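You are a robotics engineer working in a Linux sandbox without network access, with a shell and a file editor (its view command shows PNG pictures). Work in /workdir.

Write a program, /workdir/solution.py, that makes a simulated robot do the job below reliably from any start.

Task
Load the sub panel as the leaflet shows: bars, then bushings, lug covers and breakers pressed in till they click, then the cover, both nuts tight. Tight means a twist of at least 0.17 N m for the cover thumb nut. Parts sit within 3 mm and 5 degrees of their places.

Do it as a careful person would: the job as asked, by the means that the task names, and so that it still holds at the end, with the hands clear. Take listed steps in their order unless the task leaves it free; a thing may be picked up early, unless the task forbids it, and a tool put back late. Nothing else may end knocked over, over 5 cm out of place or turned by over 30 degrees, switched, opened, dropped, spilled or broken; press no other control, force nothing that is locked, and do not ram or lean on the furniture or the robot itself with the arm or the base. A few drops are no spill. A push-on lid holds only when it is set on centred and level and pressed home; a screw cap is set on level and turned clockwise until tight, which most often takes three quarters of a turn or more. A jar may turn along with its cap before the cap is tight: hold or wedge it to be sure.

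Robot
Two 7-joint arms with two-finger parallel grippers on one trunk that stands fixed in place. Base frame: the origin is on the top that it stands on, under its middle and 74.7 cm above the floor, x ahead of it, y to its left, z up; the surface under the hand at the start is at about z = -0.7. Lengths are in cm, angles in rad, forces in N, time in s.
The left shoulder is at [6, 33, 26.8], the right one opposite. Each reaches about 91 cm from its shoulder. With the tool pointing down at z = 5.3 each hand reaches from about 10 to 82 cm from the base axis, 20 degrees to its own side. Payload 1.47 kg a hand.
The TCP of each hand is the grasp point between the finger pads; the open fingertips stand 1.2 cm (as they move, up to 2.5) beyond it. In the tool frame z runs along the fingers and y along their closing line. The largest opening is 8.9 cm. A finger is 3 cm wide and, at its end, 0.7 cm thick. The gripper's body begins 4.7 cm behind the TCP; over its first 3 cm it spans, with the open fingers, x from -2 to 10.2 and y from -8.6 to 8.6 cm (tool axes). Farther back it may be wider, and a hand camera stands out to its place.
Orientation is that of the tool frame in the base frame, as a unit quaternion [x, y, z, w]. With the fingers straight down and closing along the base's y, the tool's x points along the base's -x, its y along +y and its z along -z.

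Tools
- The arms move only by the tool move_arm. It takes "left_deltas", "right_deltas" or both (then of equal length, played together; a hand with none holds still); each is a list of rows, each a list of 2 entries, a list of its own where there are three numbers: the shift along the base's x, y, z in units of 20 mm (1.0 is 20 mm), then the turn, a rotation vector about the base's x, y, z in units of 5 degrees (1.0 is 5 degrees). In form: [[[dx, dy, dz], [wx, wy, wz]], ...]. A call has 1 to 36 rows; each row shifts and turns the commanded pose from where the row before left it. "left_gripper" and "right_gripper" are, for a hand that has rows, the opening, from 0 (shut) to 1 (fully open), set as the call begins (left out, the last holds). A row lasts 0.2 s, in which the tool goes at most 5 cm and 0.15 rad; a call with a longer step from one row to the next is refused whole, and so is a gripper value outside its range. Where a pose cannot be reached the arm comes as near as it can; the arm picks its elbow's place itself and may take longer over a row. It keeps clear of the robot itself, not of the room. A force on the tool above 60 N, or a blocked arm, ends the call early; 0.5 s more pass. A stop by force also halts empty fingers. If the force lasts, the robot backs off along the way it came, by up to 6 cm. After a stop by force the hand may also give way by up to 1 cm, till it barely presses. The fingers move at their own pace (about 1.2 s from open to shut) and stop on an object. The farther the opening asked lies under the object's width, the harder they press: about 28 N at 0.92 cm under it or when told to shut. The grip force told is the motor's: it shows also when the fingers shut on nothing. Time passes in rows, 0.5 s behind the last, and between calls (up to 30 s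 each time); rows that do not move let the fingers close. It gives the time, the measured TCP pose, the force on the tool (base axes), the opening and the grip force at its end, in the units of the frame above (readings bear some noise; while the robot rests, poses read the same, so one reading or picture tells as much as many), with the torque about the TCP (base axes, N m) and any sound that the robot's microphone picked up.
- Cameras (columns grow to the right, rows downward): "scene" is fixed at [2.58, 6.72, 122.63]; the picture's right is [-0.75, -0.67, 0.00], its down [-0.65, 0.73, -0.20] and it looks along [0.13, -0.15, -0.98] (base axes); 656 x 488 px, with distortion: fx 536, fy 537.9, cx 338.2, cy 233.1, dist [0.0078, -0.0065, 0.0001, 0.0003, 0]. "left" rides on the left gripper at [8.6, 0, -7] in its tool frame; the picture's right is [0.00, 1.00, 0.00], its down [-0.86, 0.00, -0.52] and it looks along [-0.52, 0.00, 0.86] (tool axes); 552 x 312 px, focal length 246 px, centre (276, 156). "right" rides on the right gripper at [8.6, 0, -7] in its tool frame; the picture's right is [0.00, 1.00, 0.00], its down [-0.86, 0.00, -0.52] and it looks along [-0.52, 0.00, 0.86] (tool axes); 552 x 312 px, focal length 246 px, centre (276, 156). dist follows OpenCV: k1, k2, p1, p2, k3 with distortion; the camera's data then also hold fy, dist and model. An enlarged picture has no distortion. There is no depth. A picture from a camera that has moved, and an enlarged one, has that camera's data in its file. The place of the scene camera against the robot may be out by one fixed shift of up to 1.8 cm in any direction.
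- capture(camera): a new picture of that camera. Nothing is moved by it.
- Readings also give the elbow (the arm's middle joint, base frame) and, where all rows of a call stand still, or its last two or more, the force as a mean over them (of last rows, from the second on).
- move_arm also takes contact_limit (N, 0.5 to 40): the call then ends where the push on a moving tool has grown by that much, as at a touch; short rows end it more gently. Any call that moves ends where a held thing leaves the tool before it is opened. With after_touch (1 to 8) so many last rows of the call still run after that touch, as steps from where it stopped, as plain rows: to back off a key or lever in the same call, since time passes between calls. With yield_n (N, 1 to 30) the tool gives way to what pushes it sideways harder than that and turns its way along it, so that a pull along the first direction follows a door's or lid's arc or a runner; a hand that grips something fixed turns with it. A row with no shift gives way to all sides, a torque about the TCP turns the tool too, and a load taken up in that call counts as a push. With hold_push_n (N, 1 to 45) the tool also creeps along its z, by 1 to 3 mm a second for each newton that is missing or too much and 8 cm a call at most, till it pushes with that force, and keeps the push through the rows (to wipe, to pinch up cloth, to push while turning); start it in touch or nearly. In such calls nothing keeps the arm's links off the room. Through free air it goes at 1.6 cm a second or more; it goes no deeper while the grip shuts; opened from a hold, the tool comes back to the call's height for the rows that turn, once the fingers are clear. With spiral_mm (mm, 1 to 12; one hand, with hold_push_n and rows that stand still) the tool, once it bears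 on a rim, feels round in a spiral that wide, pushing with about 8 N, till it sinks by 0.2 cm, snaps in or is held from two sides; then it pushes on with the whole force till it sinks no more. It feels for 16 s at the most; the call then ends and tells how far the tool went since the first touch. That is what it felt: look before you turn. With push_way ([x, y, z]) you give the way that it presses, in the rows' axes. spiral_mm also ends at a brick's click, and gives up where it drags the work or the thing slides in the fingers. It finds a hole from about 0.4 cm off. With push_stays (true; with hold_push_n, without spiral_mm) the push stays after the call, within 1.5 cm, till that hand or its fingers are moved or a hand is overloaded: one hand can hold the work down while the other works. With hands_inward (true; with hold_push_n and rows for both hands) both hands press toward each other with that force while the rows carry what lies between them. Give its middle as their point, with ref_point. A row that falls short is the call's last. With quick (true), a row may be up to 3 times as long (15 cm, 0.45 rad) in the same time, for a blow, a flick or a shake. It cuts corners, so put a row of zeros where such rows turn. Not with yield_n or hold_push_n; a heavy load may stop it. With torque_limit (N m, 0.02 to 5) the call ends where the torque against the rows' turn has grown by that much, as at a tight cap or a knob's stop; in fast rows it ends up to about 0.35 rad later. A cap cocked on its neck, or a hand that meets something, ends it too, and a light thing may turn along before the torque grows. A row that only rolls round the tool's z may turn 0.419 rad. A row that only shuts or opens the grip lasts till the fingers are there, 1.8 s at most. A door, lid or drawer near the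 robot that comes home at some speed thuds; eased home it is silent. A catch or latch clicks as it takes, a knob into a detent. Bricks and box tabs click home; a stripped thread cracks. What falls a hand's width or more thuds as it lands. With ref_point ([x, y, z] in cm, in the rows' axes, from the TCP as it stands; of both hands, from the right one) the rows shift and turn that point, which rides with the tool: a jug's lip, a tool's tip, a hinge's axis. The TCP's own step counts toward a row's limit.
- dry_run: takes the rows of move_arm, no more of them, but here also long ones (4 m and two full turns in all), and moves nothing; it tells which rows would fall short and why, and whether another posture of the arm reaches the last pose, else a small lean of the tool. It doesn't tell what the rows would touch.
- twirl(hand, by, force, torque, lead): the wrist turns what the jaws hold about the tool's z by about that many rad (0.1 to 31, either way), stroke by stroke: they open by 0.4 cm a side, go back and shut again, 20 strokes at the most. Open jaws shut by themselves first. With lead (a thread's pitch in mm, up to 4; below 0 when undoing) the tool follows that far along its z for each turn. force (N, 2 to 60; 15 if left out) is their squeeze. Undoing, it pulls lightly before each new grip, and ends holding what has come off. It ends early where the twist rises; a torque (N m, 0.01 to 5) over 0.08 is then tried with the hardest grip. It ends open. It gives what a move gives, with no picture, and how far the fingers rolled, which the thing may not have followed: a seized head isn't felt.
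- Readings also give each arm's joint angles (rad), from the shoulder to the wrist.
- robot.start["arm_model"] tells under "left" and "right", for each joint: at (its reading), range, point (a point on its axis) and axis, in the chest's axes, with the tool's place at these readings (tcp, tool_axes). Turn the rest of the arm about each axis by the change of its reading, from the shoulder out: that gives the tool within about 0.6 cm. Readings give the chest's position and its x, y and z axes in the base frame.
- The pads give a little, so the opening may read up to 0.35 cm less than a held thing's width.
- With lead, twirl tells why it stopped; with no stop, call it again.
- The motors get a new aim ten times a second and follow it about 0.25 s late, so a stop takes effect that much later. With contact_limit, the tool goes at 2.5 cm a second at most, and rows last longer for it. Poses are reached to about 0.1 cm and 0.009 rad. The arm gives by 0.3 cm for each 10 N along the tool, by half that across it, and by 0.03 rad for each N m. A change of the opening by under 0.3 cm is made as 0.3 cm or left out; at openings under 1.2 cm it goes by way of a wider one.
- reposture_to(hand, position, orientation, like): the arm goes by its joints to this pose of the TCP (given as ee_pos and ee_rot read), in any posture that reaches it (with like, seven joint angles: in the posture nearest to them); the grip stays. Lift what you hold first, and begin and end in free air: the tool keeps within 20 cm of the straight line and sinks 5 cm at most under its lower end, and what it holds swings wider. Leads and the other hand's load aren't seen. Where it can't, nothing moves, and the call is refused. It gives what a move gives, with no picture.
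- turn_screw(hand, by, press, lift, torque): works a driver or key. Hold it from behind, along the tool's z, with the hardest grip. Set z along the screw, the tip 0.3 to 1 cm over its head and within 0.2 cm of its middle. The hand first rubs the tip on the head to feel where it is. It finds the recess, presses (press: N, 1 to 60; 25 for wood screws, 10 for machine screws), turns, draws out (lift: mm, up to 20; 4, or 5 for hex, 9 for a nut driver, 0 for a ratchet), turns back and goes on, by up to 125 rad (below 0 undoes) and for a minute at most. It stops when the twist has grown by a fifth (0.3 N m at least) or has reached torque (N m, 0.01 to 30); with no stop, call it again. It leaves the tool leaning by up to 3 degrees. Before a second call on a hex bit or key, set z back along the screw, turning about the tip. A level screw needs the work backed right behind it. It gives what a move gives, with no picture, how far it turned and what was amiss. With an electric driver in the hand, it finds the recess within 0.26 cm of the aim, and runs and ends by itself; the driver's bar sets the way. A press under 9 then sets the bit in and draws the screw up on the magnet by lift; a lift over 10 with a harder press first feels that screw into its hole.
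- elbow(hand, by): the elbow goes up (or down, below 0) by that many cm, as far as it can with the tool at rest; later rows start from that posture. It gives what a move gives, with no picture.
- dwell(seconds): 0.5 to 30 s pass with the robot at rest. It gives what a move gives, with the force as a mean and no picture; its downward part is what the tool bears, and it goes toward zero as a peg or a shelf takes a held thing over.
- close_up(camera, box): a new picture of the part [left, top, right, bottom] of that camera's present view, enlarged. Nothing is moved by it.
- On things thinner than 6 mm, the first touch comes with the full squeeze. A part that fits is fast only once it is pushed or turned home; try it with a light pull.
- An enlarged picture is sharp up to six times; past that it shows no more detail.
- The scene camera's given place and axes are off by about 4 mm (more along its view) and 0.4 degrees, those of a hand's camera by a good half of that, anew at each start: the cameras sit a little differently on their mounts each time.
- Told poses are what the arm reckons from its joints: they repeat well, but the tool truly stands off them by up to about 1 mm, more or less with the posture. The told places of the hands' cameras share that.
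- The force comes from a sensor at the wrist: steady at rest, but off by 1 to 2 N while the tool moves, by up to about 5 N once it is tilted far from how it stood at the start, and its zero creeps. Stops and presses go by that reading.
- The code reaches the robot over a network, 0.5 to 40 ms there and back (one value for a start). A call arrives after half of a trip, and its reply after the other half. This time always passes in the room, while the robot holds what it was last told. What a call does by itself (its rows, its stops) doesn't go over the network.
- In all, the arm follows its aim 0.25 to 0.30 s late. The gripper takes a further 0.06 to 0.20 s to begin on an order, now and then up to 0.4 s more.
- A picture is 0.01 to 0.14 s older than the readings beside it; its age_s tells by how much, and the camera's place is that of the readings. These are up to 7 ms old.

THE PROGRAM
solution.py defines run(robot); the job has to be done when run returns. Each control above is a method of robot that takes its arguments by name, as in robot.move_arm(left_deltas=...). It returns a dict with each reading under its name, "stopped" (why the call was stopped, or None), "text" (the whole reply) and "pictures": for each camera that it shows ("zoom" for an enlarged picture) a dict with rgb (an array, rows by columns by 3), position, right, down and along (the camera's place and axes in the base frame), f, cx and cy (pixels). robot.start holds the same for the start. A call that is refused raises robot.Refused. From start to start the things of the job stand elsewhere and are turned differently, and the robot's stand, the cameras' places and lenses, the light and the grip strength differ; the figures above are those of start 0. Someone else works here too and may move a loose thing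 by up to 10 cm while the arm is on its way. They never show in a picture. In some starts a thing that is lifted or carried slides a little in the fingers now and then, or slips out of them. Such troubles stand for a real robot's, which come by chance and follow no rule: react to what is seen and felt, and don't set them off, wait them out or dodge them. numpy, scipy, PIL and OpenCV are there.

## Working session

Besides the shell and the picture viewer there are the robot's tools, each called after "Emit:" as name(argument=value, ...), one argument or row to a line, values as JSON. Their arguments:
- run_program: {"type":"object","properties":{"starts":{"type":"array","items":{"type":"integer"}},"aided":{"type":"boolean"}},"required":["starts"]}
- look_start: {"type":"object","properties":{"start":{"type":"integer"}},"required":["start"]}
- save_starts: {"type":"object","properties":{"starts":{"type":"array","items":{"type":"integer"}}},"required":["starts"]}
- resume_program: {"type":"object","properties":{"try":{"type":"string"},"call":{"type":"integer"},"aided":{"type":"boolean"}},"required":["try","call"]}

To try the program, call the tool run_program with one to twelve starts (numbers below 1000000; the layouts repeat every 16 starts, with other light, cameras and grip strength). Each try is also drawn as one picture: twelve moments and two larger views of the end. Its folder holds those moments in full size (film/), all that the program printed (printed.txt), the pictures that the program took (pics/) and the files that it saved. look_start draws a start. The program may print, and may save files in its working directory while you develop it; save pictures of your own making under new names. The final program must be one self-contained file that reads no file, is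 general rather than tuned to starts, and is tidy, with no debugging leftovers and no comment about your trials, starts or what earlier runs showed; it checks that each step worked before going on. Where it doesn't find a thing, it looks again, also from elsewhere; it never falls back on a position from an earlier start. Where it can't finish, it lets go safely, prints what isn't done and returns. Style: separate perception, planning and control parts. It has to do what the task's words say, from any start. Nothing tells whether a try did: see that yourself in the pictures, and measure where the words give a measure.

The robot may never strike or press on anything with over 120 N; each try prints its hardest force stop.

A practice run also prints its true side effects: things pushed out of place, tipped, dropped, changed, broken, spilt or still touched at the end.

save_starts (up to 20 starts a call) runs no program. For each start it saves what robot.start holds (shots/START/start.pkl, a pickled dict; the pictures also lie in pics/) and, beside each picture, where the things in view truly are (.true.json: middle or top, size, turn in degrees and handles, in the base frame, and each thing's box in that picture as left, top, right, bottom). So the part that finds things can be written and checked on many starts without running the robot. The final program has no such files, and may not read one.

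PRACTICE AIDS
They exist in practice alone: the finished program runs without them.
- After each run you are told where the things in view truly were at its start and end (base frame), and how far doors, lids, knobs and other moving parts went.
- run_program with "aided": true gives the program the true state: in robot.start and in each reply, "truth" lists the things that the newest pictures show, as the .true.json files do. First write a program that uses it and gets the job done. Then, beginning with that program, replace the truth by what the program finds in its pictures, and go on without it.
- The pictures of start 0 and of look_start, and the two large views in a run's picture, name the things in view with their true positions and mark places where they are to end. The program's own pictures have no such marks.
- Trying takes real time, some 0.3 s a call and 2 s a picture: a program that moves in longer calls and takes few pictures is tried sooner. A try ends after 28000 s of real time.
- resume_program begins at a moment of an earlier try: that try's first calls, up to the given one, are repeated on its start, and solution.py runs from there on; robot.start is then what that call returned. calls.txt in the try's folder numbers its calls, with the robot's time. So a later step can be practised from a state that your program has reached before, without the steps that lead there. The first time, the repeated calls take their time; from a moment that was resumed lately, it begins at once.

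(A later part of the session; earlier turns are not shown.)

View /workdir/pics/a.png

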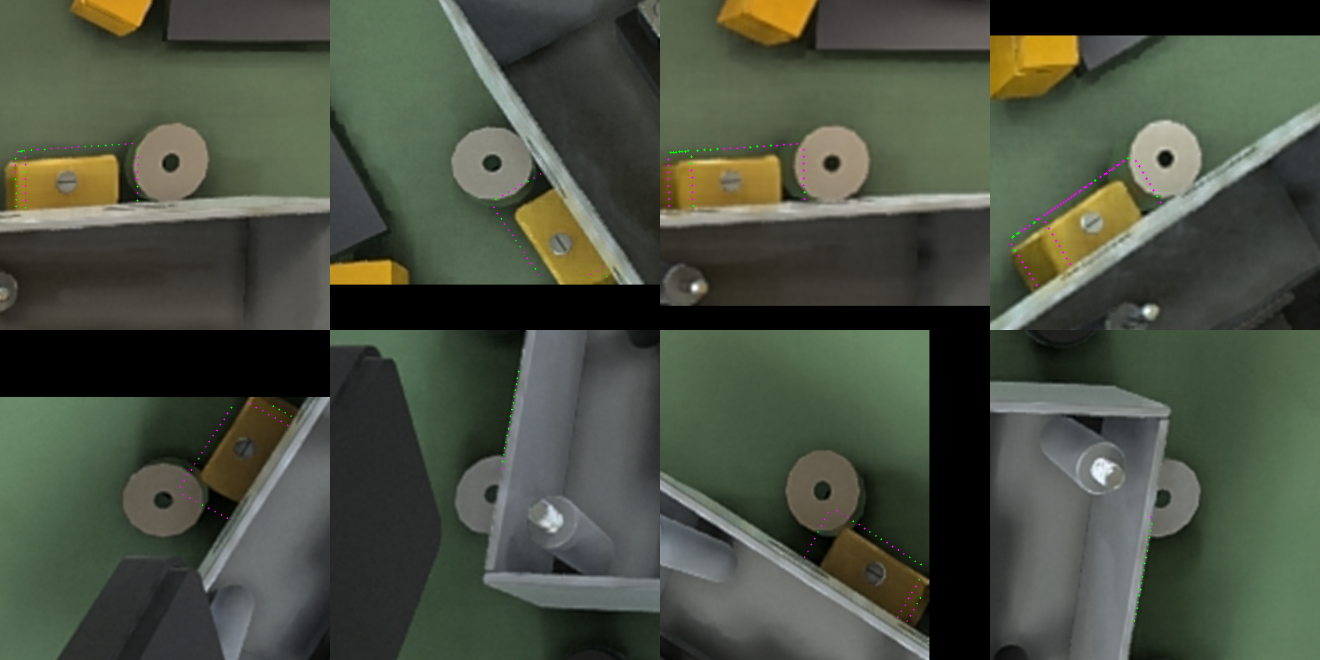

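```bash
cd /workdir && wc -l src/* dev/*.py && cat src/a_geometry.py src/b_models.py
```

```text
   250 src/a_geometry.py
   236 src/b_models.py
   297 src/c1_vision.py
   219 src/c2_table.py
    64 src/c9_scene.py
   245 src/d_motion.py
   297 src/e_grasp.py
   171 src/f_control.py
   151 src/g_skills.py
    96 src/h_job.py
    12 dev/chk_grip.py
    40 dev/dims.py
     9 dev/ed.py
    45 dev/harness.py
    13 dev/kin0.py
    35 dev/kin1.py
     8 dev/lg.py
    44 dev/lib.py
    26 dev/pole.py
    12 dev/q.py
    16 dev/r.py
    15 dev/r_nut.py
     8 dev/ref.py
     7 dev/sh.py
    13 dev/t_cal.py
    16 dev/t_cal2.py
    22 dev/t_cal3.py
    10 dev/t_cam.py
    42 dev/t_col.py
    33 dev/t_det.py
    22 dev/t_fing.py
    16 dev/t_kin.py
    15 dev/t_leaf.py
    13 dev/t_map.py
    20 dev/t_mod.py
    16 dev/t_parts.py
    36 dev/t_plan.py
    14 dev/t_seg.py
    37 dev/tl.py
    63 dev/tri1.py
    14 dev/x1.py
    21 dev/x2.py
    26 dev/x3.py
    21 dev/x4.py
    35 dev/x5.py
    38 dev/x6.py
    46 dev/x_base.py
     2 dev/y1.py
    44 dev/y2.py
    21 dev/y3.py
    10 dev/y_m.py
    45 dev/z1.py
  3027 total
"""Load the sub panel: bars, bushings, lug covers, breakers, cover and nuts.

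The file has five parts: geometry and models, perception, planning, control,
and the job itself. Lengths are in cm, forces in N, poses are 4 x 4 matrices
in the base frame unless a name or comment says otherwise.
"""
import heapq
import itertools
from dataclasses import dataclass, field
from functools import cached_property, lru_cache

import cv2
import numpy as np
from scipy import ndimage
from scipy.spatial import ConvexHull
from scipy.spatial.transform import Rotation

RANDOM = np.random.default_rng(0)


class Trouble(Exception):
    """A step did not work out; the caller may try it another way."""


class Refusal(Trouble):
    """The robot would not take a call; nothing has moved."""


class Lost(Trouble):
    """The part in question is not where it was thought to be."""


class Stuck(Trouble):
    """No way to go on was found."""


# =============================================================================
# Geometry
# =============================================================================

def shift(x=0.0, y=0.0, z=0.0):
    pose = np.eye(4)
    pose[:3, 3] = x, y, z
    return pose


def twist(step):
    """The pose of a shift step[:3] and a rotation vector step[3:]."""
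    pose = shift(*step[:3])
    pose[:3, :3] = Rotation.from_rotvec(step[3:]).as_matrix()
    return pose


def turn(axis, degrees):
    step = np.zeros(6)
    step[3 + "xyz".index(axis)] = np.radians(degrees)
    return twist(step)


def inverse(pose):
    return np.linalg.inv(pose)


def moved(pose, points):
    """Points (n, 3) carried by one pose, or by each of a stack of poses."""
    return points @ np.swapaxes(pose[..., :3, :3], -1, -2) + pose[..., None, :3, 3]


def gap(start, end):
    """Shift and rotation vector, in base axes, from one pose to another."""
    spin = end[..., :3, :3] @ np.swapaxes(start[..., :3, :3], -1, -2)
    return np.concatenate([end[..., :3, 3] - start[..., :3, 3],
                           Rotation.from_matrix(spin).as_rotvec()], axis=-1)


def nudged(pose, step):
    """The pose after a shift and a turn about its own origin, in base axes."""
    return shift(*pose[:3, 3]) @ twist(step) @ shift(*-pose[:3, 3]) @ pose


def raised(pose, height):
    return shift(z=height) @ pose


def heading(pose):
    """Direction of the pose's x axis on the table, in degrees."""
    return np.degrees(np.arctan2(pose[1, 0], pose[0, 0]))


def length(vectors):
    return np.linalg.norm(vectors, axis=-1)


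def spread(half, spacing):
    """Evenly spaced values from -half to half, both ends included."""
    return np.linspace(-half, half, int(np.ceil(2 * half / spacing)) + 1)


class Shape:
    """A set of boxes and cylinders. One without height is a flat mark."""

    def __init__(self, poses=(), halves=(), rounds=()):
        self.poses = np.reshape(poses, (-1, 4, 4))
        self.halves = np.reshape(halves, (-1, 3)).astype(float)
        self.rounds = np.array(rounds, bool).reshape(-1)

    def __add__(self, other):
        return Shape(np.concatenate([self.poses, other.poses]),
                     np.concatenate([self.halves, other.halves]),
                     np.concatenate([self.rounds, other.rounds]))

    def __getitem__(self, index):
        return Shape(self.poses[index], self.halves[index], self.rounds[index])

    def at(self, pose):
        return Shape(pose @ self.poses, self.halves, self.rounds)

    def grown(self, margin):
        solid = self.halves[:, 2] > 0
        return Shape(self.poses[solid], self.halves[solid] + margin, self.rounds[solid])

    def near(self, point, reach):
        """Only the solids that may come within reach of a point."""
        local = np.einsum("ki,kij->kj", point - self.poses[:, :3, 3], self.poses[:, :3, :3])
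        return self[length(np.maximum(np.abs(local) - self.halves, 0)) < reach]

    def cut(self, height):
        """The solids that reach through a height, drawn out far above and below it."""
        rise = np.abs(self.poses[:, 2, :3])
        through = np.abs(self.poses[:, 2, 3] - height) < (rise * self.halves).sum(1)
        upright = rise[:, 2] > 0.9
        return Shape(self.poses[through], (self.halves + 50 * (rise > 0.9))[through],
                     (self.rounds & upright)[through])

    def solids(self):
        for pose, half, is_round in zip(self.poses, self.halves, self.rounds):
            if half[2] > 0:
                yield pose, half, is_round

    def distance(self, points, reach=10.0):
        """Signed distance of each point from the solids, at most reach."""
        flat = points.reshape(-1, 3).astype(np.float32).T.copy()
        nearest = np.full(flat.shape[1], reach, np.float32)
        for pose, half, is_round in self.solids():
            bound = np.abs(pose[:3, :3]) @ half + reach
            close = np.flatnonzero((np.abs(flat[0] - np.float32(pose[0, 3])) < bound[0])
                                   & (np.abs(flat[1] - np.float32(pose[1, 3])) < bound[1])
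                                   & (np.abs(flat[2] - np.float32(pose[2, 3])) < bound[2]))
            local = pose[:3, :3].T @ (flat[:, close] - pose[:3, 3:])
            over = np.abs(local) - half[:, None]
            if is_round:
                over = np.stack([np.hypot(local[0], local[1]) - half[0], over[2]])
            outside = np.sqrt((np.maximum(over, 0) ** 2).sum(0))
            nearest[close] = np.minimum(nearest[close], outside + np.minimum(over.max(0), 0))
        return nearest.reshape(points.shape[:-1])

    def hides(self, eye, points):
        """Whether a solid lies between the eye and each point."""
        hidden = np.zeros(len(points), bool)
        for pose, half, is_round in self.solids():
            origin = (eye - pose[:3, 3]) @ pose[:3, :3]
            rays = ((points - eye) @ pose[:3, :3]).T + 1e-9
            near = (-np.sign(rays) * half[:, None] - origin[:, None]) / rays
            far = (np.sign(rays) * half[:, None] - origin[:, None]) / rays
            enter, leave = np.maximum(near.max(0), 0), np.minimum(far.min(0), 1)
            if is_round:
                square = rays[0] ** 2 + rays[1] ** 2
                middle = -(origin[:2] @ rays[:2]) / square
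                root = middle ** 2 - (origin[:2] @ origin[:2] - half[0] ** 2) / square
                root = np.sqrt(np.maximum(root, 0))
                enter, leave = np.maximum(enter, middle - root), np.minimum(leave, middle + root)
            hidden |= enter < leave
        return hidden

    def skin(self, spacing):
        """Points all over the surfaces of the solids."""
        parts = []
        for pose, half, is_round in self.solids():
            grid = np.stack(np.meshgrid(*[spread(h, spacing) for h in half]), -1).reshape(-1, 3)
            grid = grid[(np.abs(grid) > half - 1e-6).any(1)]
            if is_round:
                grid[:, :2] *= np.minimum(1, half[0] / (length(grid[:, :2]) + 1e-9))[:, None]
            parts.append(moved(pose, grid))
        return np.concatenate(parts)

    def outline(self, eye, spacing):
        """Points and directions of the edges that show to the eye."""
        points, tangents = [], []
        for pose, half, is_round in zip(self.poses, self.halves, self.rounds):
            edges = cylinder_edges if is_round else box_edges
            for spots, tangent in edges(half, (eye - pose[:3, 3]) @ pose[:3, :3], spacing):
                points.append(moved(pose, spots))
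                tangents.append(np.broadcast_to(tangent, spots.shape) @ pose[:3, :3].T)
        if not points:
            return np.zeros((0, 3)), np.zeros((0, 3))
        points, tangents = np.concatenate(points), np.concatenate(tangents)
        free = ~self.grown(-0.02).hides(eye, points)
        return points[free], tangents[free]


def stations(half, spacing):
    """Places along an edge that keep clear of its ends."""
    count = max(1, int(round(2 * half / spacing)))
    return (np.arange(count) + 0.5 - count / 2) * 2 * max(half - 0.1, half / 2) / count


def box_edges(half, eye, spacing):
    for axis in range(3):
        first, second = (axis + 1) % 3, (axis + 2) % 3
        for signs in itertools.product((-1, 1), repeat=2):
            corner = np.zeros(3)
            corner[[first, second]] = np.array(signs)
            if half[2] == 0:
                shows = corner[2] > 0 and eye[2] > 0
            else:
                shows = (corner * eye > half)[[first, second]].any()
            if shows and half[axis] > 0.2:
                tangent = np.eye(3)[axis]
                yield corner * half + stations(half[axis], spacing)[:, None] * tangent, tangent


def cylinder_edges(half, eye, spacing):
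    radius, up = half[0], np.array([0.0, 0.0, 1.0])
    angles = np.linspace(0, 2 * np.pi, max(8, int(2 * np.pi * radius / spacing)), endpoint=False)
    out = np.stack([np.cos(angles), np.sin(angles), 0 * angles], 1)
    for sign in (1, -1) if half[2] else (1,):
        shows = (sign * eye[2] > half[2]) | ((out @ eye > radius) & (half[2] > 0))
        yield out[shows] * radius + sign * half[2] * up, np.cross(up, out[shows])
    away = np.hypot(eye[0], eye[1])
    if half[2] > 0.2 and away > 2 * radius:
        for sign in (1, -1):
            angle = np.arctan2(eye[1], eye[0]) + sign * np.arccos(radius / away)
            foot = radius * np.array([np.cos(angle), np.sin(angle), 0])
            yield foot + stations(half[2], spacing)[:, None] * up, up


def box(x, y, z):
    """A box from a (low, high) pair, or from a half width, along each axis."""
    ends = np.array([sorted(a) if np.ndim(a) else (-a, a) for a in (x, y, z)], float)
    return Shape(shift(*ends.mean(1)), (ends[:, 1] - ends[:, 0]) / 2, [False])


def cylinder(x, y, diameter, z):
    return Shape(shift(x, y, np.mean(z)), [diameter / 2, diameter / 2, (z[1] - z[0]) / 2], [True])


def union(shapes):
    return sum(shapes, Shape())


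# =============================================================================
# Models: the panel, its parts and the robot
# =============================================================================
# The panel's frame lies on the table under its middle. Its x runs along the
# row of breakers, away from the lugs; its y points to the neutral bar.

FLOOR, PAN, RIM = 2.1, 4.5, 8.9
PITCH = 2.54
PIN_X, PIN_Y, POST_TOP = 5.5, 6.3, 4.5
HOLE_X, HOLE_Y = 12.6, 3.0
LUG_X, LUG_Y, LUG_FOOT = -12.78, 2.6, 3.9
STUDS, STUD_TOP = ((-13.6, 7.1), (13.6, -7.1)), 10.6
COVER_THICK, KNOB_Y = 0.25, 5.0
SHOULDER, FACE = 4.19, 5.58
LABEL_Y = (-0.61, 1.21)
# The row of breakers: each label, its middle in pitches and its poles.
WAYS = (("60 A", -3.0, 2), ("20 A", -1.5, 1), ("15 A", -0.5, 1),
        ("30 A", 1.0, 2), ("GFI", 2.5, 1), ("15 A", 3.5, 1))

LABELS = union(box((x * PITCH - n * PITCH / 2 + 0.19, x * PITCH + n * PITCH / 2 - 0.19),
                   LABEL_Y, (PAN, PAN)) for _, x, n in WAYS)
CASE = union([box(15.25, (8.5 * s, 8.75 * s), (FLOOR - 0.2, RIM)) for s in (-1, 1)]
             + [box((15.0 * s, 15.25 * s), 8.75, (FLOOR - 0.2, RIM)) for s in (-1, 1)]
             + [box(15.0, 8.5, (FLOOR - 0.2, FLOOR))])
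BATTENS = union(box((7 * s, 11 * s), 10.85, (0, FLOOR - 0.25)) for s in (-1, 1))
INSIDE = union(
    [box(10.35, 3.9, (FLOOR, PAN)), box((-13.55, -10.35), 3.9, (FLOOR, LUG_FOOT))]
    + [box(10.35, (3.9 * s, 4.15 * s), (FLOOR, 5.3)) for s in (-1, 1)]
    + [box((x * PITCH - 0.07, x * PITCH + 0.07), (2.03, 3.25), (PAN, 5.6))
       for x in np.arange(-3.5, 4)]
    + [cylinder(PIN_X * a, PIN_Y * b, d, z) for a in (-1, 1) for b in (-1, 1)
       for d, z in ((1.4, (FLOOR, POST_TOP)), (0.5, (POST_TOP, 5.7)))]
    + [box((LUG_X - 0.7, LUG_X + 0.7), (LUG_Y * s - 0.7, LUG_Y * s + 0.7), (LUG_FOOT, 5.3))
       for s in (-1, 1)]
    + [cylinder(HOLE_X, HOLE_Y * s, 2.2, (FLOOR, FLOOR)) for s in (-1, 1)]
    + [cylinder(x, y, d, z) for x, y in STUDS
       for d, z in ((1.4, (FLOOR, RIM)), (0.6, (RIM, STUD_TOP)))])
PANEL = CASE + INSIDE + LABELS

# The leaflet's frame lies under the middle of its front edge, x pointing behind it.
LEAFLET_FACE = box((0, 29.7), 21.0, (-0.2, 0)).at(turn("y", -62))
LEAFLET = LEAFLET_FACE + box((7, 19.5), 16.0, (0, 12)) + box((0.5, 19.5), 21.0, (0, 1))


# How paints show: red and blue against green, then lightness against the table, all as logs.
PAINTS = {"black": (0, 0, -0.8), "grey": (0, 0, 0.2), "white": (0, 0, 0.65),
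          "copper": (0.5, -0.45, 0.1), "yellow": (0.26, -1.4, 0.5), "red": (1.0, -0.2, -0.1),
          "orange": (0.62, -0.67, 0.1), "blue": (-0.38, 0.58, -0.15), "green": (-0.5, -0.42, -0.5)}


@dataclass(frozen=True, eq=False)
class Kind:
    """A kind of part. Its frame lies under its middle when it stands as it will in the panel."""

    name: str
    shape: Shape
    paints: tuple   # the colours of its first solids
    rests: tuple    # the turns from upright into each outline that it can show on the table
    twins: tuple    # the turns about its middle that change that outline little
    folds: int      # how many ways round it fits its place; 0 if any way does
    faces: tuple    # boxes and cylinders that the fingers may take across their y
    holds: tuple    # places (x, y, z) for the fingertips that leave it free to go into the panel
    leans: tuple = (0,)     # and the angles by which the fingers may lean there

    @cached_property
    def corners(self):
        points = self.shape.skin(0.5)
        return points[ConvexHull(points).vertices]

    @cached_property
    def middle(self):
        return shift(*(self.corners.min(0) + self.corners.max(0)) / 2)

    def lying(self, attitude):
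        """Its pose in that attitude with its middle over the origin and its lowest point at 0."""
        pose = attitude @ inverse(self.middle)
        return raised(pose, -moved(pose, self.corners)[:, 2].min())

    @cached_property
    def spins(self):
        """The turns about its z that make no difference to it."""
        return np.array([turn("z", a) for a in range(0, 360, 360 // (self.folds or 36))])

    @cached_property
    def attitudes(self):
        """One turn from upright for each face that it can lie on."""
        turns = [rest @ twin for rest in self.rests for twin in self.twins]
        return list({tuple(np.round(t[2, :3]).astype(int)): t for t in turns[::-1]}.values())

    def is_usual(self, pose):
        """Whether it lies as such parts mostly do: in its first rest, or the mirror of it."""
        return pose[2, 2] > -0.5 and abs(pose[2, :3] @ self.rests[0][2, :3]) > 0.9

    def lookalikes(self, pose):
        return [pose @ self.middle @ twin @ inverse(self.middle) for twin in self.twins]


SAME, QUARTER = np.eye(4), turn("z", 90)
ON_SIDE, ON_END, OVER = turn("y", 90), turn("x", 90), turn("x", 180)


def breaker(name, poles, body, toggle, extra=Shape()):
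    """The slot that takes the stab is at the +y end; the toggle is nearer the other."""
    side = poles * PITCH / 2 - 0.05
    block, crown = box(side, 3.79, (0, SHOULDER)), box(side - 0.02, 2.18, (SHOULDER, FACE))
    marks = union(box((x - 0.15, x + 0.15), (-3.79, -1.7), (0, 0)).at(OVER)
                  + cylinder(x, -3.08, 0.69, (SHOULDER, SHOULDER)) for x in spread(side - 1.22, 3.0))
    shape = block + box(side - 0.68, (-1.16, -0.33), (FACE, 6.55)) + crown + marks + extra
    faces = (crown, block, box(3.79, side, (0, SHOULDER)).at(QUARTER),
             box(side, (0, FACE), (-2.18, -0.8)).at(ON_END))
    return Kind(name, shape, (body, toggle), (ON_SIDE, SAME, ON_END), (SAME, turn("z", 180)), 1,
                faces, ((max(0.0, 1.7 - side), 0, SHOULDER + 0.15),))


def bar(name, metal):
    block = box(7.0, 0.55, (0, 1.6))
    holes = union(cylinder(PIN_X * s, 0, 0.6, (0.8, 0.8)) for s in (-1, 1))
    slots = union(box((x - 0.25, x + 0.25), 0.05, (1.6, 1.6)) for x in range(-4, 5))
    return Kind(name, block + slots + (holes + holes.at(OVER)).at(shift(z=0.8)), (metal,), (SAME, ON_END), (SAME, OVER), 2,
                (block, box(7.0, (0, 1.6), 0.55).at(ON_END)), tuple((x, 0, 0.7) for x in (0, -2, 2)))


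NEUTRAL_BAR, GROUND_BAR = bar("neutral bar", "grey"), bar("ground bar", "copper")
BREAKERS = {"60 A": breaker("60 A breaker", 2, "black", "red"),
            "30 A": breaker("30 A breaker", 2, "grey", "green"),
            "20 A": breaker("20 A breaker", 1, "grey", "orange"),
            "15 A": breaker("15 A breaker", 1, "black", "blue"),
            "GFI": breaker("GFI breaker", 1, "white", "black", box(0.45, (0.13, 0.69), (FACE, 5.75)))}
HEAD, DISC = cylinder(0, 0, 2.9, (0.8, 2.2)), cylinder(0, 0, 2.64, (0.35, 1.5))
BUSHING = Kind("bushing", union(
    [HEAD, cylinder(0, 0, 2.1, (0, 0.8)), cylinder(0, 0, 2.6, (2.3, 2.3)),
     cylinder(0, 0, 1.6, (2.3, 2.3)), cylinder(0, 0, 1.6, (0, 0)).at(OVER)]),
    ("black",), (SAME, ON_SIDE, OVER), (SAME, OVER), 0, (HEAD,), ((0, 0, 1.55),), (0, -10, 10))
CUBE = box(1.04, 1.04, (0, 2.08))
LUG_COVER = Kind("lug cover", CUBE + box(1.05, 1.05, (1.8, 1.8)) + box(0.75, 0.75, (0, 0)).at(OVER),
                 ("yellow",), (SAME,), (SAME, OVER, *(turn(a, d) for a in "xy" for d in (-90, 90))),
                 4, (CUBE,), ((0, 0, 1.1),), (0, -10, 10))
NUT = Kind("thumb nut", union(
    [DISC, cylinder(0, 0, 1.3, (0, 0.35)), cylinder(0, 0, 0.64, (1.5, 1.5)),
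     cylinder(0, 0, 0.64, (0, 0)).at(OVER)]),
    ("grey",), (SAME, ON_SIDE), (SAME, OVER), 0, (DISC,), ((0, 0, 0.5),))
KNOBS = tuple(cylinder(0, KNOB_Y * s, 2.17, (1.4, 2.5)) for s in (-1, 1))
COVER = Kind("cover", union(
    [box(15.55, 9.05, (0, COVER_THICK)), *KNOBS, box(10.2, 2.35, (COVER_THICK, COVER_THICK))]
    + [cylinder(0, KNOB_Y * s, 1.35, (COVER_THICK, 1.4)) for s in (-1, 1)]
    + [cylinder(x, y, 0.82, (COVER_THICK, COVER_THICK)) for x, y in STUDS]),
    ("grey", "black"), (SAME,), (SAME,), 2, KNOBS[:1], ((0, -KNOB_Y, COVER_THICK + 0.1),))


@dataclass(frozen=True, eq=False)
class Seat:
    """A place in the panel for a part."""

    kind: Kind
    pose: np.ndarray    # in the panel's frame
    lead: float         # how far above its place the part first meets the panel
    clicks: bool = False
    proud: float = 0.0  # how far above its place the gripper still has to be well clear
    thread: float = 0.0  # how far it is screwed down
    aside: float = 0.0  # how far along x it keeps from its neighbour on the way down


# The steps of the leaflet, in their order.
SEATS = (Seat(NEUTRAL_BAR, shift(0, PIN_Y, POST_TOP), 1.2),
         Seat(GROUND_BAR, shift(0, -PIN_Y, POST_TOP), 1.2),
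         *(Seat(BUSHING, shift(HOLE_X, y, FLOOR - 0.8), 0.8, True, 0.4) for y in (HOLE_Y, -HOLE_Y)),
         *(Seat(LUG_COVER, shift(LUG_X, y, LUG_FOOT), 1.4, True, 0.3) for y in (LUG_Y, -LUG_Y)),
         *(Seat(BREAKERS[label], shift(x * PITCH, 0, PAN), 1.1, True, aside=0.4)
           for label, x, _ in WAYS),
         Seat(COVER, shift(z=RIM), STUD_TOP - RIM),
         *(Seat(NUT, shift(x, y, RIM + COVER_THICK), STUD_TOP - RIM - COVER_THICK, thread=0.6)
           for x, y in STUDS))

# What belongs to the robot's stand: the camera mast and the arms' base plates.
MAST = (cylinder(0, 0, 11.0, (-2, 9)) + box((-11, 7.5), 3.0, (9, 12))
        + cylinder(0, 0, 5.0, (0, 70)).at(shift(-0.5, 0, 11) @ turn("y", -12))
        + box((-24, 0), 9.0, (70, 92)))
PLATES = union(box((-4, 13.6), (26.4 * s, 39.6 * s), (-2, 0))
               + cylinder(6, 33 * s, 12.8, (0, 1.2)) for s in (-1, 1))
COLUMNS = union(cylinder(6, 33 * s, 11.0, (0, 32)) for s in (-1, 1))

OPEN = 8.88
CAMERA = np.array([[0, -0.8555, -0.5178, 8.6], [1, 0, 0, 0],
                   [0, -0.5178, 0.8555, -7.0], [0, 0, 0, 1]])
# The pads of the fully open fingers, as the camera sees them.
PADS = union(box(1.47, (4.47 * s, 5.27 * s), (-2.6, 1.15)) for s in (-1, 1))
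# Capsules round the right arm standing straight up, from its shoulder: the
# number of joints before the link, two ends and a radius.
LINKS = ((0, (0, 0, -22), (0, 0, -11), 5.0),
         (1, (0, 0, -11), (0, 0, 0), 5.0), (1, (0, 0, 0), (0, 5, 0), 5.2),
         (2, (0, 8.5, 0), (0, 8.5, 11), 5.2), (2, (0, 8.5, 11), (0, 0, 15), 5.0),
         (3, (0, 0, 17), (5, 0, 28.5), 5.0), (3, (5.25, 0, 29.3), (5.25, -4, 29.3), 5.0),
         (4, (5.25, -8.5, 29.3), (-1, -8, 39), 4.6), (4, (-1, -8, 39), (-2.5, 0, 42), 4.6),
         (4, (-2.5, 0, 42), (-2.5, 0, 49), 4.5),
         (5, (-2.5, 0, 49), (-2.5, -6.5, 58), 3.6), (5, (-2.5, -6.5, 58), (-2.5, -6, 63.5), 4.0),
         (6, (-2.5, -4, 63.5), (-2.5, 0, 63.5), 4.6), (6, (-2.5, 0, 63.5), (-10.1, 0, 62), 4.5),
         (6, (-10.1, 0, 61), (-10.1, 0, 71), 4.3))


def fingertip(opening):
    """How far the fingertips stand beyond the TCP; they swing on 5.5 cm links."""
    return np.sqrt(5.5 ** 2 - (opening / 2 - 0.89) ** 2) - 3.0


def strut(start, end, half_x, half_thick):
    """A box between two (y, z) places of the tool frame."""
    (y, z), along = np.add(start, end) / 2, np.subtract(end, start)
    angle = np.degrees(np.arctan2(along[1], along[0]))
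    return box(half_x, length(along) / 2, half_thick).at(shift(0, y, z) @ turn("x", angle))


def fingers_shape(opening):
    y, tip = opening / 2, fingertip(opening)
    elbow = (np.interp(opening, (0, 2.9, 5.3, OPEN), (4.8, 6.1, 7.1, 8.2)),
             np.interp(opening, (0, 2.9, 5.3, OPEN), (-4.0, -4.5, -5.3, -6.8)))
    joint, heel = (y + 1.05, tip - 4.6), (y + 2.9, tip - 6.2)
    finger = (box(1.5, (y, y + 0.75), (tip - 3.9, tip))
              + box(0.85, (y + 0.75, y + 1.25), (tip - 3.9, tip - 1.0))
              + box(1.4, (y + 0.3, y + 1.7), (tip - 5.3, tip - 3.9))
              + strut(joint, heel, 1.3, 0.65) + strut(heel, elbow, 0.7, 0.6)
              + strut(np.add(elbow, (0.1, 0.4)), (3.5, -9.3), 0.7, 0.55)
              + strut(joint, (2.0, -7.6), 1.4, 0.6))
    return finger + finger.at(turn("z", 180))


HOUSING = (box(2.6, 5.2, (-8.0, -4.7)) + box(3.5, 5.2, (-15.0, -8.0))
           + box((-5.7, -3.3), 1.7, (-11.8, -7.8)))
CAMERA_CASE = box(1.3, 1.3, (-2.7, -0.2)).at(CAMERA) + box((3.5, 8), 0.6, (-12, -8.5))


@lru_cache(maxsize=None)
def gripper_points(opening, spacing=0.8):
    return np.concatenate([fingers_shape(opening).skin(spacing), HOUSING.skin(2 * spacing),
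                           CAMERA_CASE.skin(2 * spacing)])
```

```bash
cd /workdir && cat src/c1_vision.py
```

```text
# =============================================================================
# Perception: pictures, and models fitted to their edges
# =============================================================================

class Lens:
    """What is learnt of one camera: how it sits on its hand, and how it shows colours."""

    def __init__(self):
        self.fix = np.eye(4)
        self.table, self.grey = np.array([-0.15, -0.25]), np.zeros(2)

    @property
    def contrast(self):
        return length(self.table - self.grey)

    def learn_colours(self, views):
        """Most of what shows over the work area is either green table or grey."""
        area = np.stack(np.meshgrid(np.arange(15, 60), np.arange(-50, 50), 0), -1).reshape(-1, 3)
        colours = np.concatenate([v.colours(area[v.sees(area)]) for v in views
                                  if v.lens is self and v.sees(area).any()])
        tints = tint(colours[(colours.max(1) > 40) & (colours.max(1) < 240)])
        is_table = tints.sum(1) < np.percentile(tints.sum(1), 60)
        for _ in range(5):
            self.table, self.grey = (np.median(tints[k], axis=0) for k in (is_table, ~is_table))
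            is_table = length(tints - self.table) < length(tints - self.grey)


class View:
    """A picture from a hand's camera, and where it was taken from."""

    def __init__(self, shot, lens, tool, opening):
        self.rgb, self.lens, self.tool = shot["rgb"], lens, tool
        self.told = shift(*shot["position"])
        axes = np.transpose([shot["right"], shot["down"], shot["along"]])
        self.told[:3, :3] = Rotation.from_matrix(axes).as_matrix()
        self.focal, self.centre = shot["f"], np.array([shot["cx"], shot["cy"]]) - 0.5
        self.fingers = fingers_shape(opening).grown(0.15).at(tool)

    @property
    def camera(self):
        return self.told @ self.lens.fix

    @property
    def eye(self):
        return self.camera[:3, 3]

    @cached_property
    def smooth(self):
        return cv2.GaussianBlur(self.rgb.astype(np.float32), (0, 0), 0.8)

    @cached_property
    def grain(self):
        """The slope that a faint edge has to beat."""
        return 2.5 * float(np.median(length(self.smooth[::3, 2:] - self.smooth[::3, :-2]))) + 2

    @cached_property
    def edge_field(self):
        """For each pixel the direction across its edge, as a vector of twice the angle."""
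        dx, dy = (cv2.Sobel(self.smooth, -1, *order) / 4 for order in ((1, 0), (0, 1)))
        xx, yy, xy = ((a * b).sum(2) for a, b in ((dx, dx), (dy, dy), (dx, dy)))
        return np.dstack([xx - yy, 2 * xy]) / (xx + yy + 2 * self.grain ** 2)[..., None]

    def blurred_edges(self, width):
        return cv2.GaussianBlur(self.edge_field, (0, 0), width) * max(1, 0.8 * width)

    def project(self, points):
        camera = self.camera
        local = (points - camera[:3, 3]) @ camera[:3, :3]
        return self.centre + self.focal * local[..., :2] / np.maximum(local[..., 2:], 1e-3)

    def rays(self, pixels):
        local = (pixels - self.centre) / self.focal
        return np.concatenate([local, np.ones_like(local[..., :1])], -1) @ self.camera[:3, :3].T

    def on_level(self, pixels, height):
        """The points at that height which the pixels show."""
        rays = self.rays(pixels)
        return self.eye + rays * (height - self.eye[2]) / np.minimum(rays[..., 2:], -1e-3)

    def scale(self, point):
        """Pixels to the cm at a point."""
        return self.focal / max(1.0, (point - self.eye) @ self.camera[:3, 2])

    def frames(self, pixels, border=3):
        return ((pixels > border) & (pixels < np.array(self.rgb.shape[1::-1]) - border - 1)).all(-1)

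    def sees(self, points, blockers=Shape()):
        seen = self.frames(self.project(points))
        seen[seen] = ~(self.fingers + blockers).hides(self.eye, points[seen])
        return seen

    def colours(self, points):
        return sample(self.rgb, self.project(points)[None])[0].astype(float)

    def covered(self, shape):
        """A mask of the pixels that the solids cover."""
        mask, camera = np.zeros(self.rgb.shape[:2], np.uint8), self.camera
        for k, half in enumerate(shape.halves):
            points = shape[k].skin(max(half.min(), half.max() / 4))
            points = points[(points - camera[:3, 3]) @ camera[:3, 2] > 2]
            if len(points):
                cv2.fillConvexPoly(mask, cv2.convexHull(np.int32(self.project(points))), 1)
        return mask.astype(bool)

    @cached_property
    def bare_colour(self):
        """The colour of the bare table here, or None if too little of it shows."""
        colours = self.smooth[::3, ::3].reshape(-1, 3)
        bare = length(tint(colours) - self.lens.table) < 0.3 * self.lens.contrast
        return np.median(colours[bare], axis=0) if bare.mean() > 0.03 else None

    @cached_property
    def clutter(self):
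        """0 where the picture shows bare table, 1 where it shows anything else."""
        if self.bare_colour is None:
            return np.ones(self.rgb.shape[:2], np.float32)
        off = length(tint(self.smooth) - tint(self.bare_colour)) / self.lens.contrast
        dark = 1 - 2 * self.smooth[..., 1] / self.bare_colour[1]
        robot = self.covered(self.fingers + MAST + COLUMNS)
        return np.maximum.reduce([2.5 * off - 0.6, 3 * dark - 0.7, robot]).clip(0, 1).astype("f4")

    def likeness(self, points, paint):
        """From 0 to 1, how much each point looks like the paint."""
        colours, wanted = self.colours(points), np.array(PAINTS[paint])
        off = length(tint(colours) - self.lens.grey - wanted[:2]) / (0.12 + 0.4 * length(wanted[:2]))
        if self.bare_colour is not None:
            light = np.log((colours.max(1) + 1) / self.bare_colour[1])
            off = np.hypot(off, (np.maximum(light, -0.8) - wanted[2]) / 0.5)
        return np.exp(-off ** 2 / 2) * sample(self.clutter, self.project(points)[None])[0]


def tint(rgb):
    """Red and blue against green, on a scale that brightness does not change."""
    logs = np.log(rgb + 6.0)
    return logs[..., ::2] - logs[..., 1:2]


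def sample(image, pixels):
    """The image between its pixels, at an array (rows, columns, 2) of places."""
    return cv2.remap(image, pixels.astype(np.float32), None, cv2.INTER_LINEAR,
                     borderMode=cv2.BORDER_REPLICATE)


def edge_normals(view, points, tangents):
    """Where edge points show in the view, and the direction across each edge."""
    pixels = view.project(points)
    along = view.project(points + 0.05 * tangents) - pixels
    along /= length(along)[..., None] + 1e-9
    return pixels, along[..., ::-1] * (1, -1)


def visible_edges(view, shape, pose, blockers, spacing):
    """Edge points and their directions, in the shape's frame, that the view shows."""
    points, tangents = shape.outline(moved(inverse(pose), view.eye[None])[0], spacing)
    seen = view.sees(moved(pose, points), blockers)
    return points[seen], tangents[seen]


def nearest_edges(view, pixels, normals, reach):
    """How far along its normal the likeliest edge lies from each pixel, and how clear it is."""
    steps = np.arange(-int(2 * reach) - 3, int(2 * reach) + 4) / 2
    line = pixels[:, None] + steps[:, None] * normals[:, None]
    aside = normals[:, None, ::-1] * (1.5, -1.5)
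    profile = sum(sample(view.smooth, line + k * aside) for k in (-1, 0, 1)) / 3
    slope = length(profile[:, 4:] - profile[:, :-4])
    before, here, after = slope[:, :-2], slope[:, 1:-1], slope[:, 2:]
    clear = np.where((here >= before) & (here > after), here ** 2 / (here ** 2 + view.grain ** 2), 0)
    best = np.argmax(clear * here ** 0.3 * np.exp(-(steps[3:-3] / reach) ** 2), axis=1)
    before, here, after, clear = (a[np.arange(len(best)), best] for a in (before, here, after, clear))
    between = 0.25 * (after - before) / np.maximum(2 * here - before - after, 1e-6)
    return steps[3:-3][best] + np.clip(between, -0.25, 0.25), clear


def edge_equations(view, pose, points, tangents, reach):
    """For each edge point: its miss in pixels, its weight, and how pose and lens move it."""
    placed, camera = moved(pose, points), view.camera
    pixels, normals = edge_normals(view, placed, tangents @ pose[:3, :3].T)
    misses, clear = nearest_edges(view, pixels, normals, reach)
    local = (placed - camera[:3, 3]) @ camera[:3, :3]
    across = np.concatenate([normals, -(normals * local[:, :2] / local[:, 2:]).sum(1)[:, None]], 1)
    across *= view.focal / local[:, 2:]
    pull = across @ camera[:3, :3].T
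    by_pose = np.concatenate([pull, np.cross(placed - pose[:3, 3], pull)], 1)
    by_lens = -np.concatenate([across, np.cross(local, across)], 1)
    return misses, clear, by_pose, by_lens


def robust_step(slopes, misses, weights, reach, drift, leeway):
    """The step that explains the misses best, where going far beyond the leeway costs."""
    step, stiffness = np.zeros(len(leeway)), 1 / np.maximum(leeway, 1e-5) ** 2
    for width in (reach, reach / 2, reach / 3):
        trust = weights / (1 + ((misses - slopes @ step) / width) ** 2) ** 2
        normal = slopes.T @ (slopes * trust[:, None]) + np.diag(stiffness)
        step = np.linalg.solve(normal, slopes.T @ (trust * misses) - stiffness * drift)
    return step


def fit(shape, pose, views, leeway, blockers=Shape(), reach=0.4, spacing=0.3, frame=SAME):
    """Draw a pose onto the edges in the views, from up to about reach cm away.

    The leeway tells how far it may go along and about each axis of the frame.
    Gives the pose and the share of its edges that the views bear out.
    """
    prior, support, axes = pose, 0.0, np.kron(np.eye(2), frame[:3, :3])
    for stage, share in enumerate((1, 0.7, 0.5, 0.35, 0.25, 0.15, 0.1)):
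        if stage in (0, 3):
            edges = [(v, *visible_edges(v, shape, pose, blockers, spacing)) for v in views]
            edges = [e for e in edges if len(e[1]) > 3]
        if not edges:
            return pose, 0.0
        reaches = [max(1.5, share * reach * v.scale(pose[:3, 3])) for v, _, _ in edges]
        rows = [edge_equations(v, pose, p, t, r) for (v, p, t), r in zip(edges, reaches)]
        misses, clear, slopes, _ = map(np.concatenate, zip(*rows))
        pose = nudged(pose, axes @ robust_step(slopes @ axes, misses, clear, np.mean(reaches),
                                               gap(prior, pose) @ axes, np.array(leeway, float)))
        support = float(np.mean(clear * (np.abs(misses) < 1.3)))
    return pose, support


def edge_evidence(shape, poses, views, blockers=Shape(), blur=0.15, spacing=0.5):
    """How well the views bear out each edge point, at each of many poses near the first."""
    evidence = [np.zeros((len(poses), 1))]
    for view in views:
        points, tangents = visible_edges(view, shape, poses[0], blockers, spacing)
        if len(points) < 4:
            continue
        doubled = view.blurred_edges(round(max(0.6, blur * view.scale(poses[0][:3, 3])), 1))
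        pixels, n = edge_normals(view, moved(poses, points),
                                 tangents @ np.swapaxes(poses[:, :3, :3], 1, 2))
        found = sample(doubled, pixels)
        evidence.append((found[..., 0] * (n[..., 0] ** 2 - n[..., 1] ** 2)
                         + found[..., 1] * 2 * n[..., 0] * n[..., 1]) * view.frames(pixels))
    return np.hstack(evidence)


def search(shape, pose, views, scatter, blockers=Shape(), blur=0.3, spacing=0.5, frame=SAME):
    """The best pose among random ones about a guess, drawn ever closer."""
    guesses, axes = pose[None], np.kron(np.eye(2), frame[:3, :3])
    for share in (1, 0.4, 0.15):
        steps = (RANDOM.uniform(-share, share, (700, 6)) * scatter) @ axes.T
        steps[0] = 0
        poses = guesses[np.arange(len(steps)) % len(guesses)].copy()
        poses[:, :3, :3] = Rotation.from_rotvec(steps[:, 3:]).as_matrix() @ poses[:, :3, :3]
        poses[:, :3, 3] += steps[:, :3]
        scores = edge_evidence(shape, poses, views, blockers, blur * share ** 0.5, spacing).sum(1)
        guesses = poses[np.argsort(-scores)[:6]]
    return guesses[0]


def pad_edges(view):
    """The edges of the open fingers' pads that the view shows, in the tool's frame."""
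    points, tangents = PADS.outline(moved(inverse(view.tool), view.eye[None])[0], 0.6)
    seen = view.frames(view.project(moved(view.tool, points))) & (points[:, 2] > -2.4)
    return points[seen], tangents[seen]


def calibrate(pose, stations):
    """Fit the panel's pose together with the way each camera sits on its hand.

    Each station holds the views from one posture, in which the arm may be a little off.
    The panel shows how a camera is turned; the open fingers beside it show where it is.
    """
    fits = [fit(PANEL, search(PANEL, pose, views, (0.8, 0.8, 0.8, 0, 0, 0.015), blur=0.4, spacing=1.2),
                views, (1, 1, 1, 0.1, 0.1, 0.1), spacing=0.8) for views in stations]
    stations = [views for views, (_, support) in zip(stations, fits) if support > 0.5]
    if len(stations) < 4:
        raise Trouble("the panel does not show clearly")
    offsets = np.array([gap(pose, seen)[:3] for seen, support in fits if support > 0.5])
    lenses = list(dict.fromkeys(views[0].lens for views in stations))
    leeway = np.array([9, 9, 9, 0, 0, 1] + [0.3, 0.3, 0.3, 0.01, 0.01, 0.01] * len(lenses)
                      + [0.05] * offsets.size)

    def equations(view, owner, edges, reach, station=None):
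        misses, clear, by_pose, by_lens = edge_equations(
            view, owner, *edges, max(1.5, reach * view.scale(owner[:3, 3])))
        slopes = ([by_pose * (station is not None)] + [by_lens * (k is view.lens) for k in lenses]
                  + [by_pose[:, :3] * (k == station) for k in range(len(stations))])
        return np.hstack(slopes), misses, clear

    for stage, reach in enumerate((0.3, 0.25, 0.4, 0.3, 0.2, 0.15, 0.1, 0.1)):
        rows = []
        for station, views in enumerate(stations):
            seen = shift(*offsets[station]) @ pose
            for view in views:
                edges, pads = visible_edges(view, PANEL, seen, Shape(), 0.6), pad_edges(view)
                if len(edges[0]) > 3:
                    rows.append(equations(view, seen, edges, reach, station))
                if len(pads[0]) > 3 and stage > 1:
                    rows.append(equations(view, view.tool, pads, reach))
        drift = np.concatenate([np.zeros(6), *(gap(SAME, k.fix) for k in lenses), *offsets])
        step = robust_step(*map(np.concatenate, zip(*rows)), 25 * reach, drift, leeway)
        pose, offsets = nudged(pose, step[:6]), offsets + step[-offsets.size:].reshape(-1, 3)
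        for lens, change in zip(lenses, step[6:-offsets.size].reshape(-1, 6)):
            lens.fix = lens.fix @ twist(change)
    return pose
```

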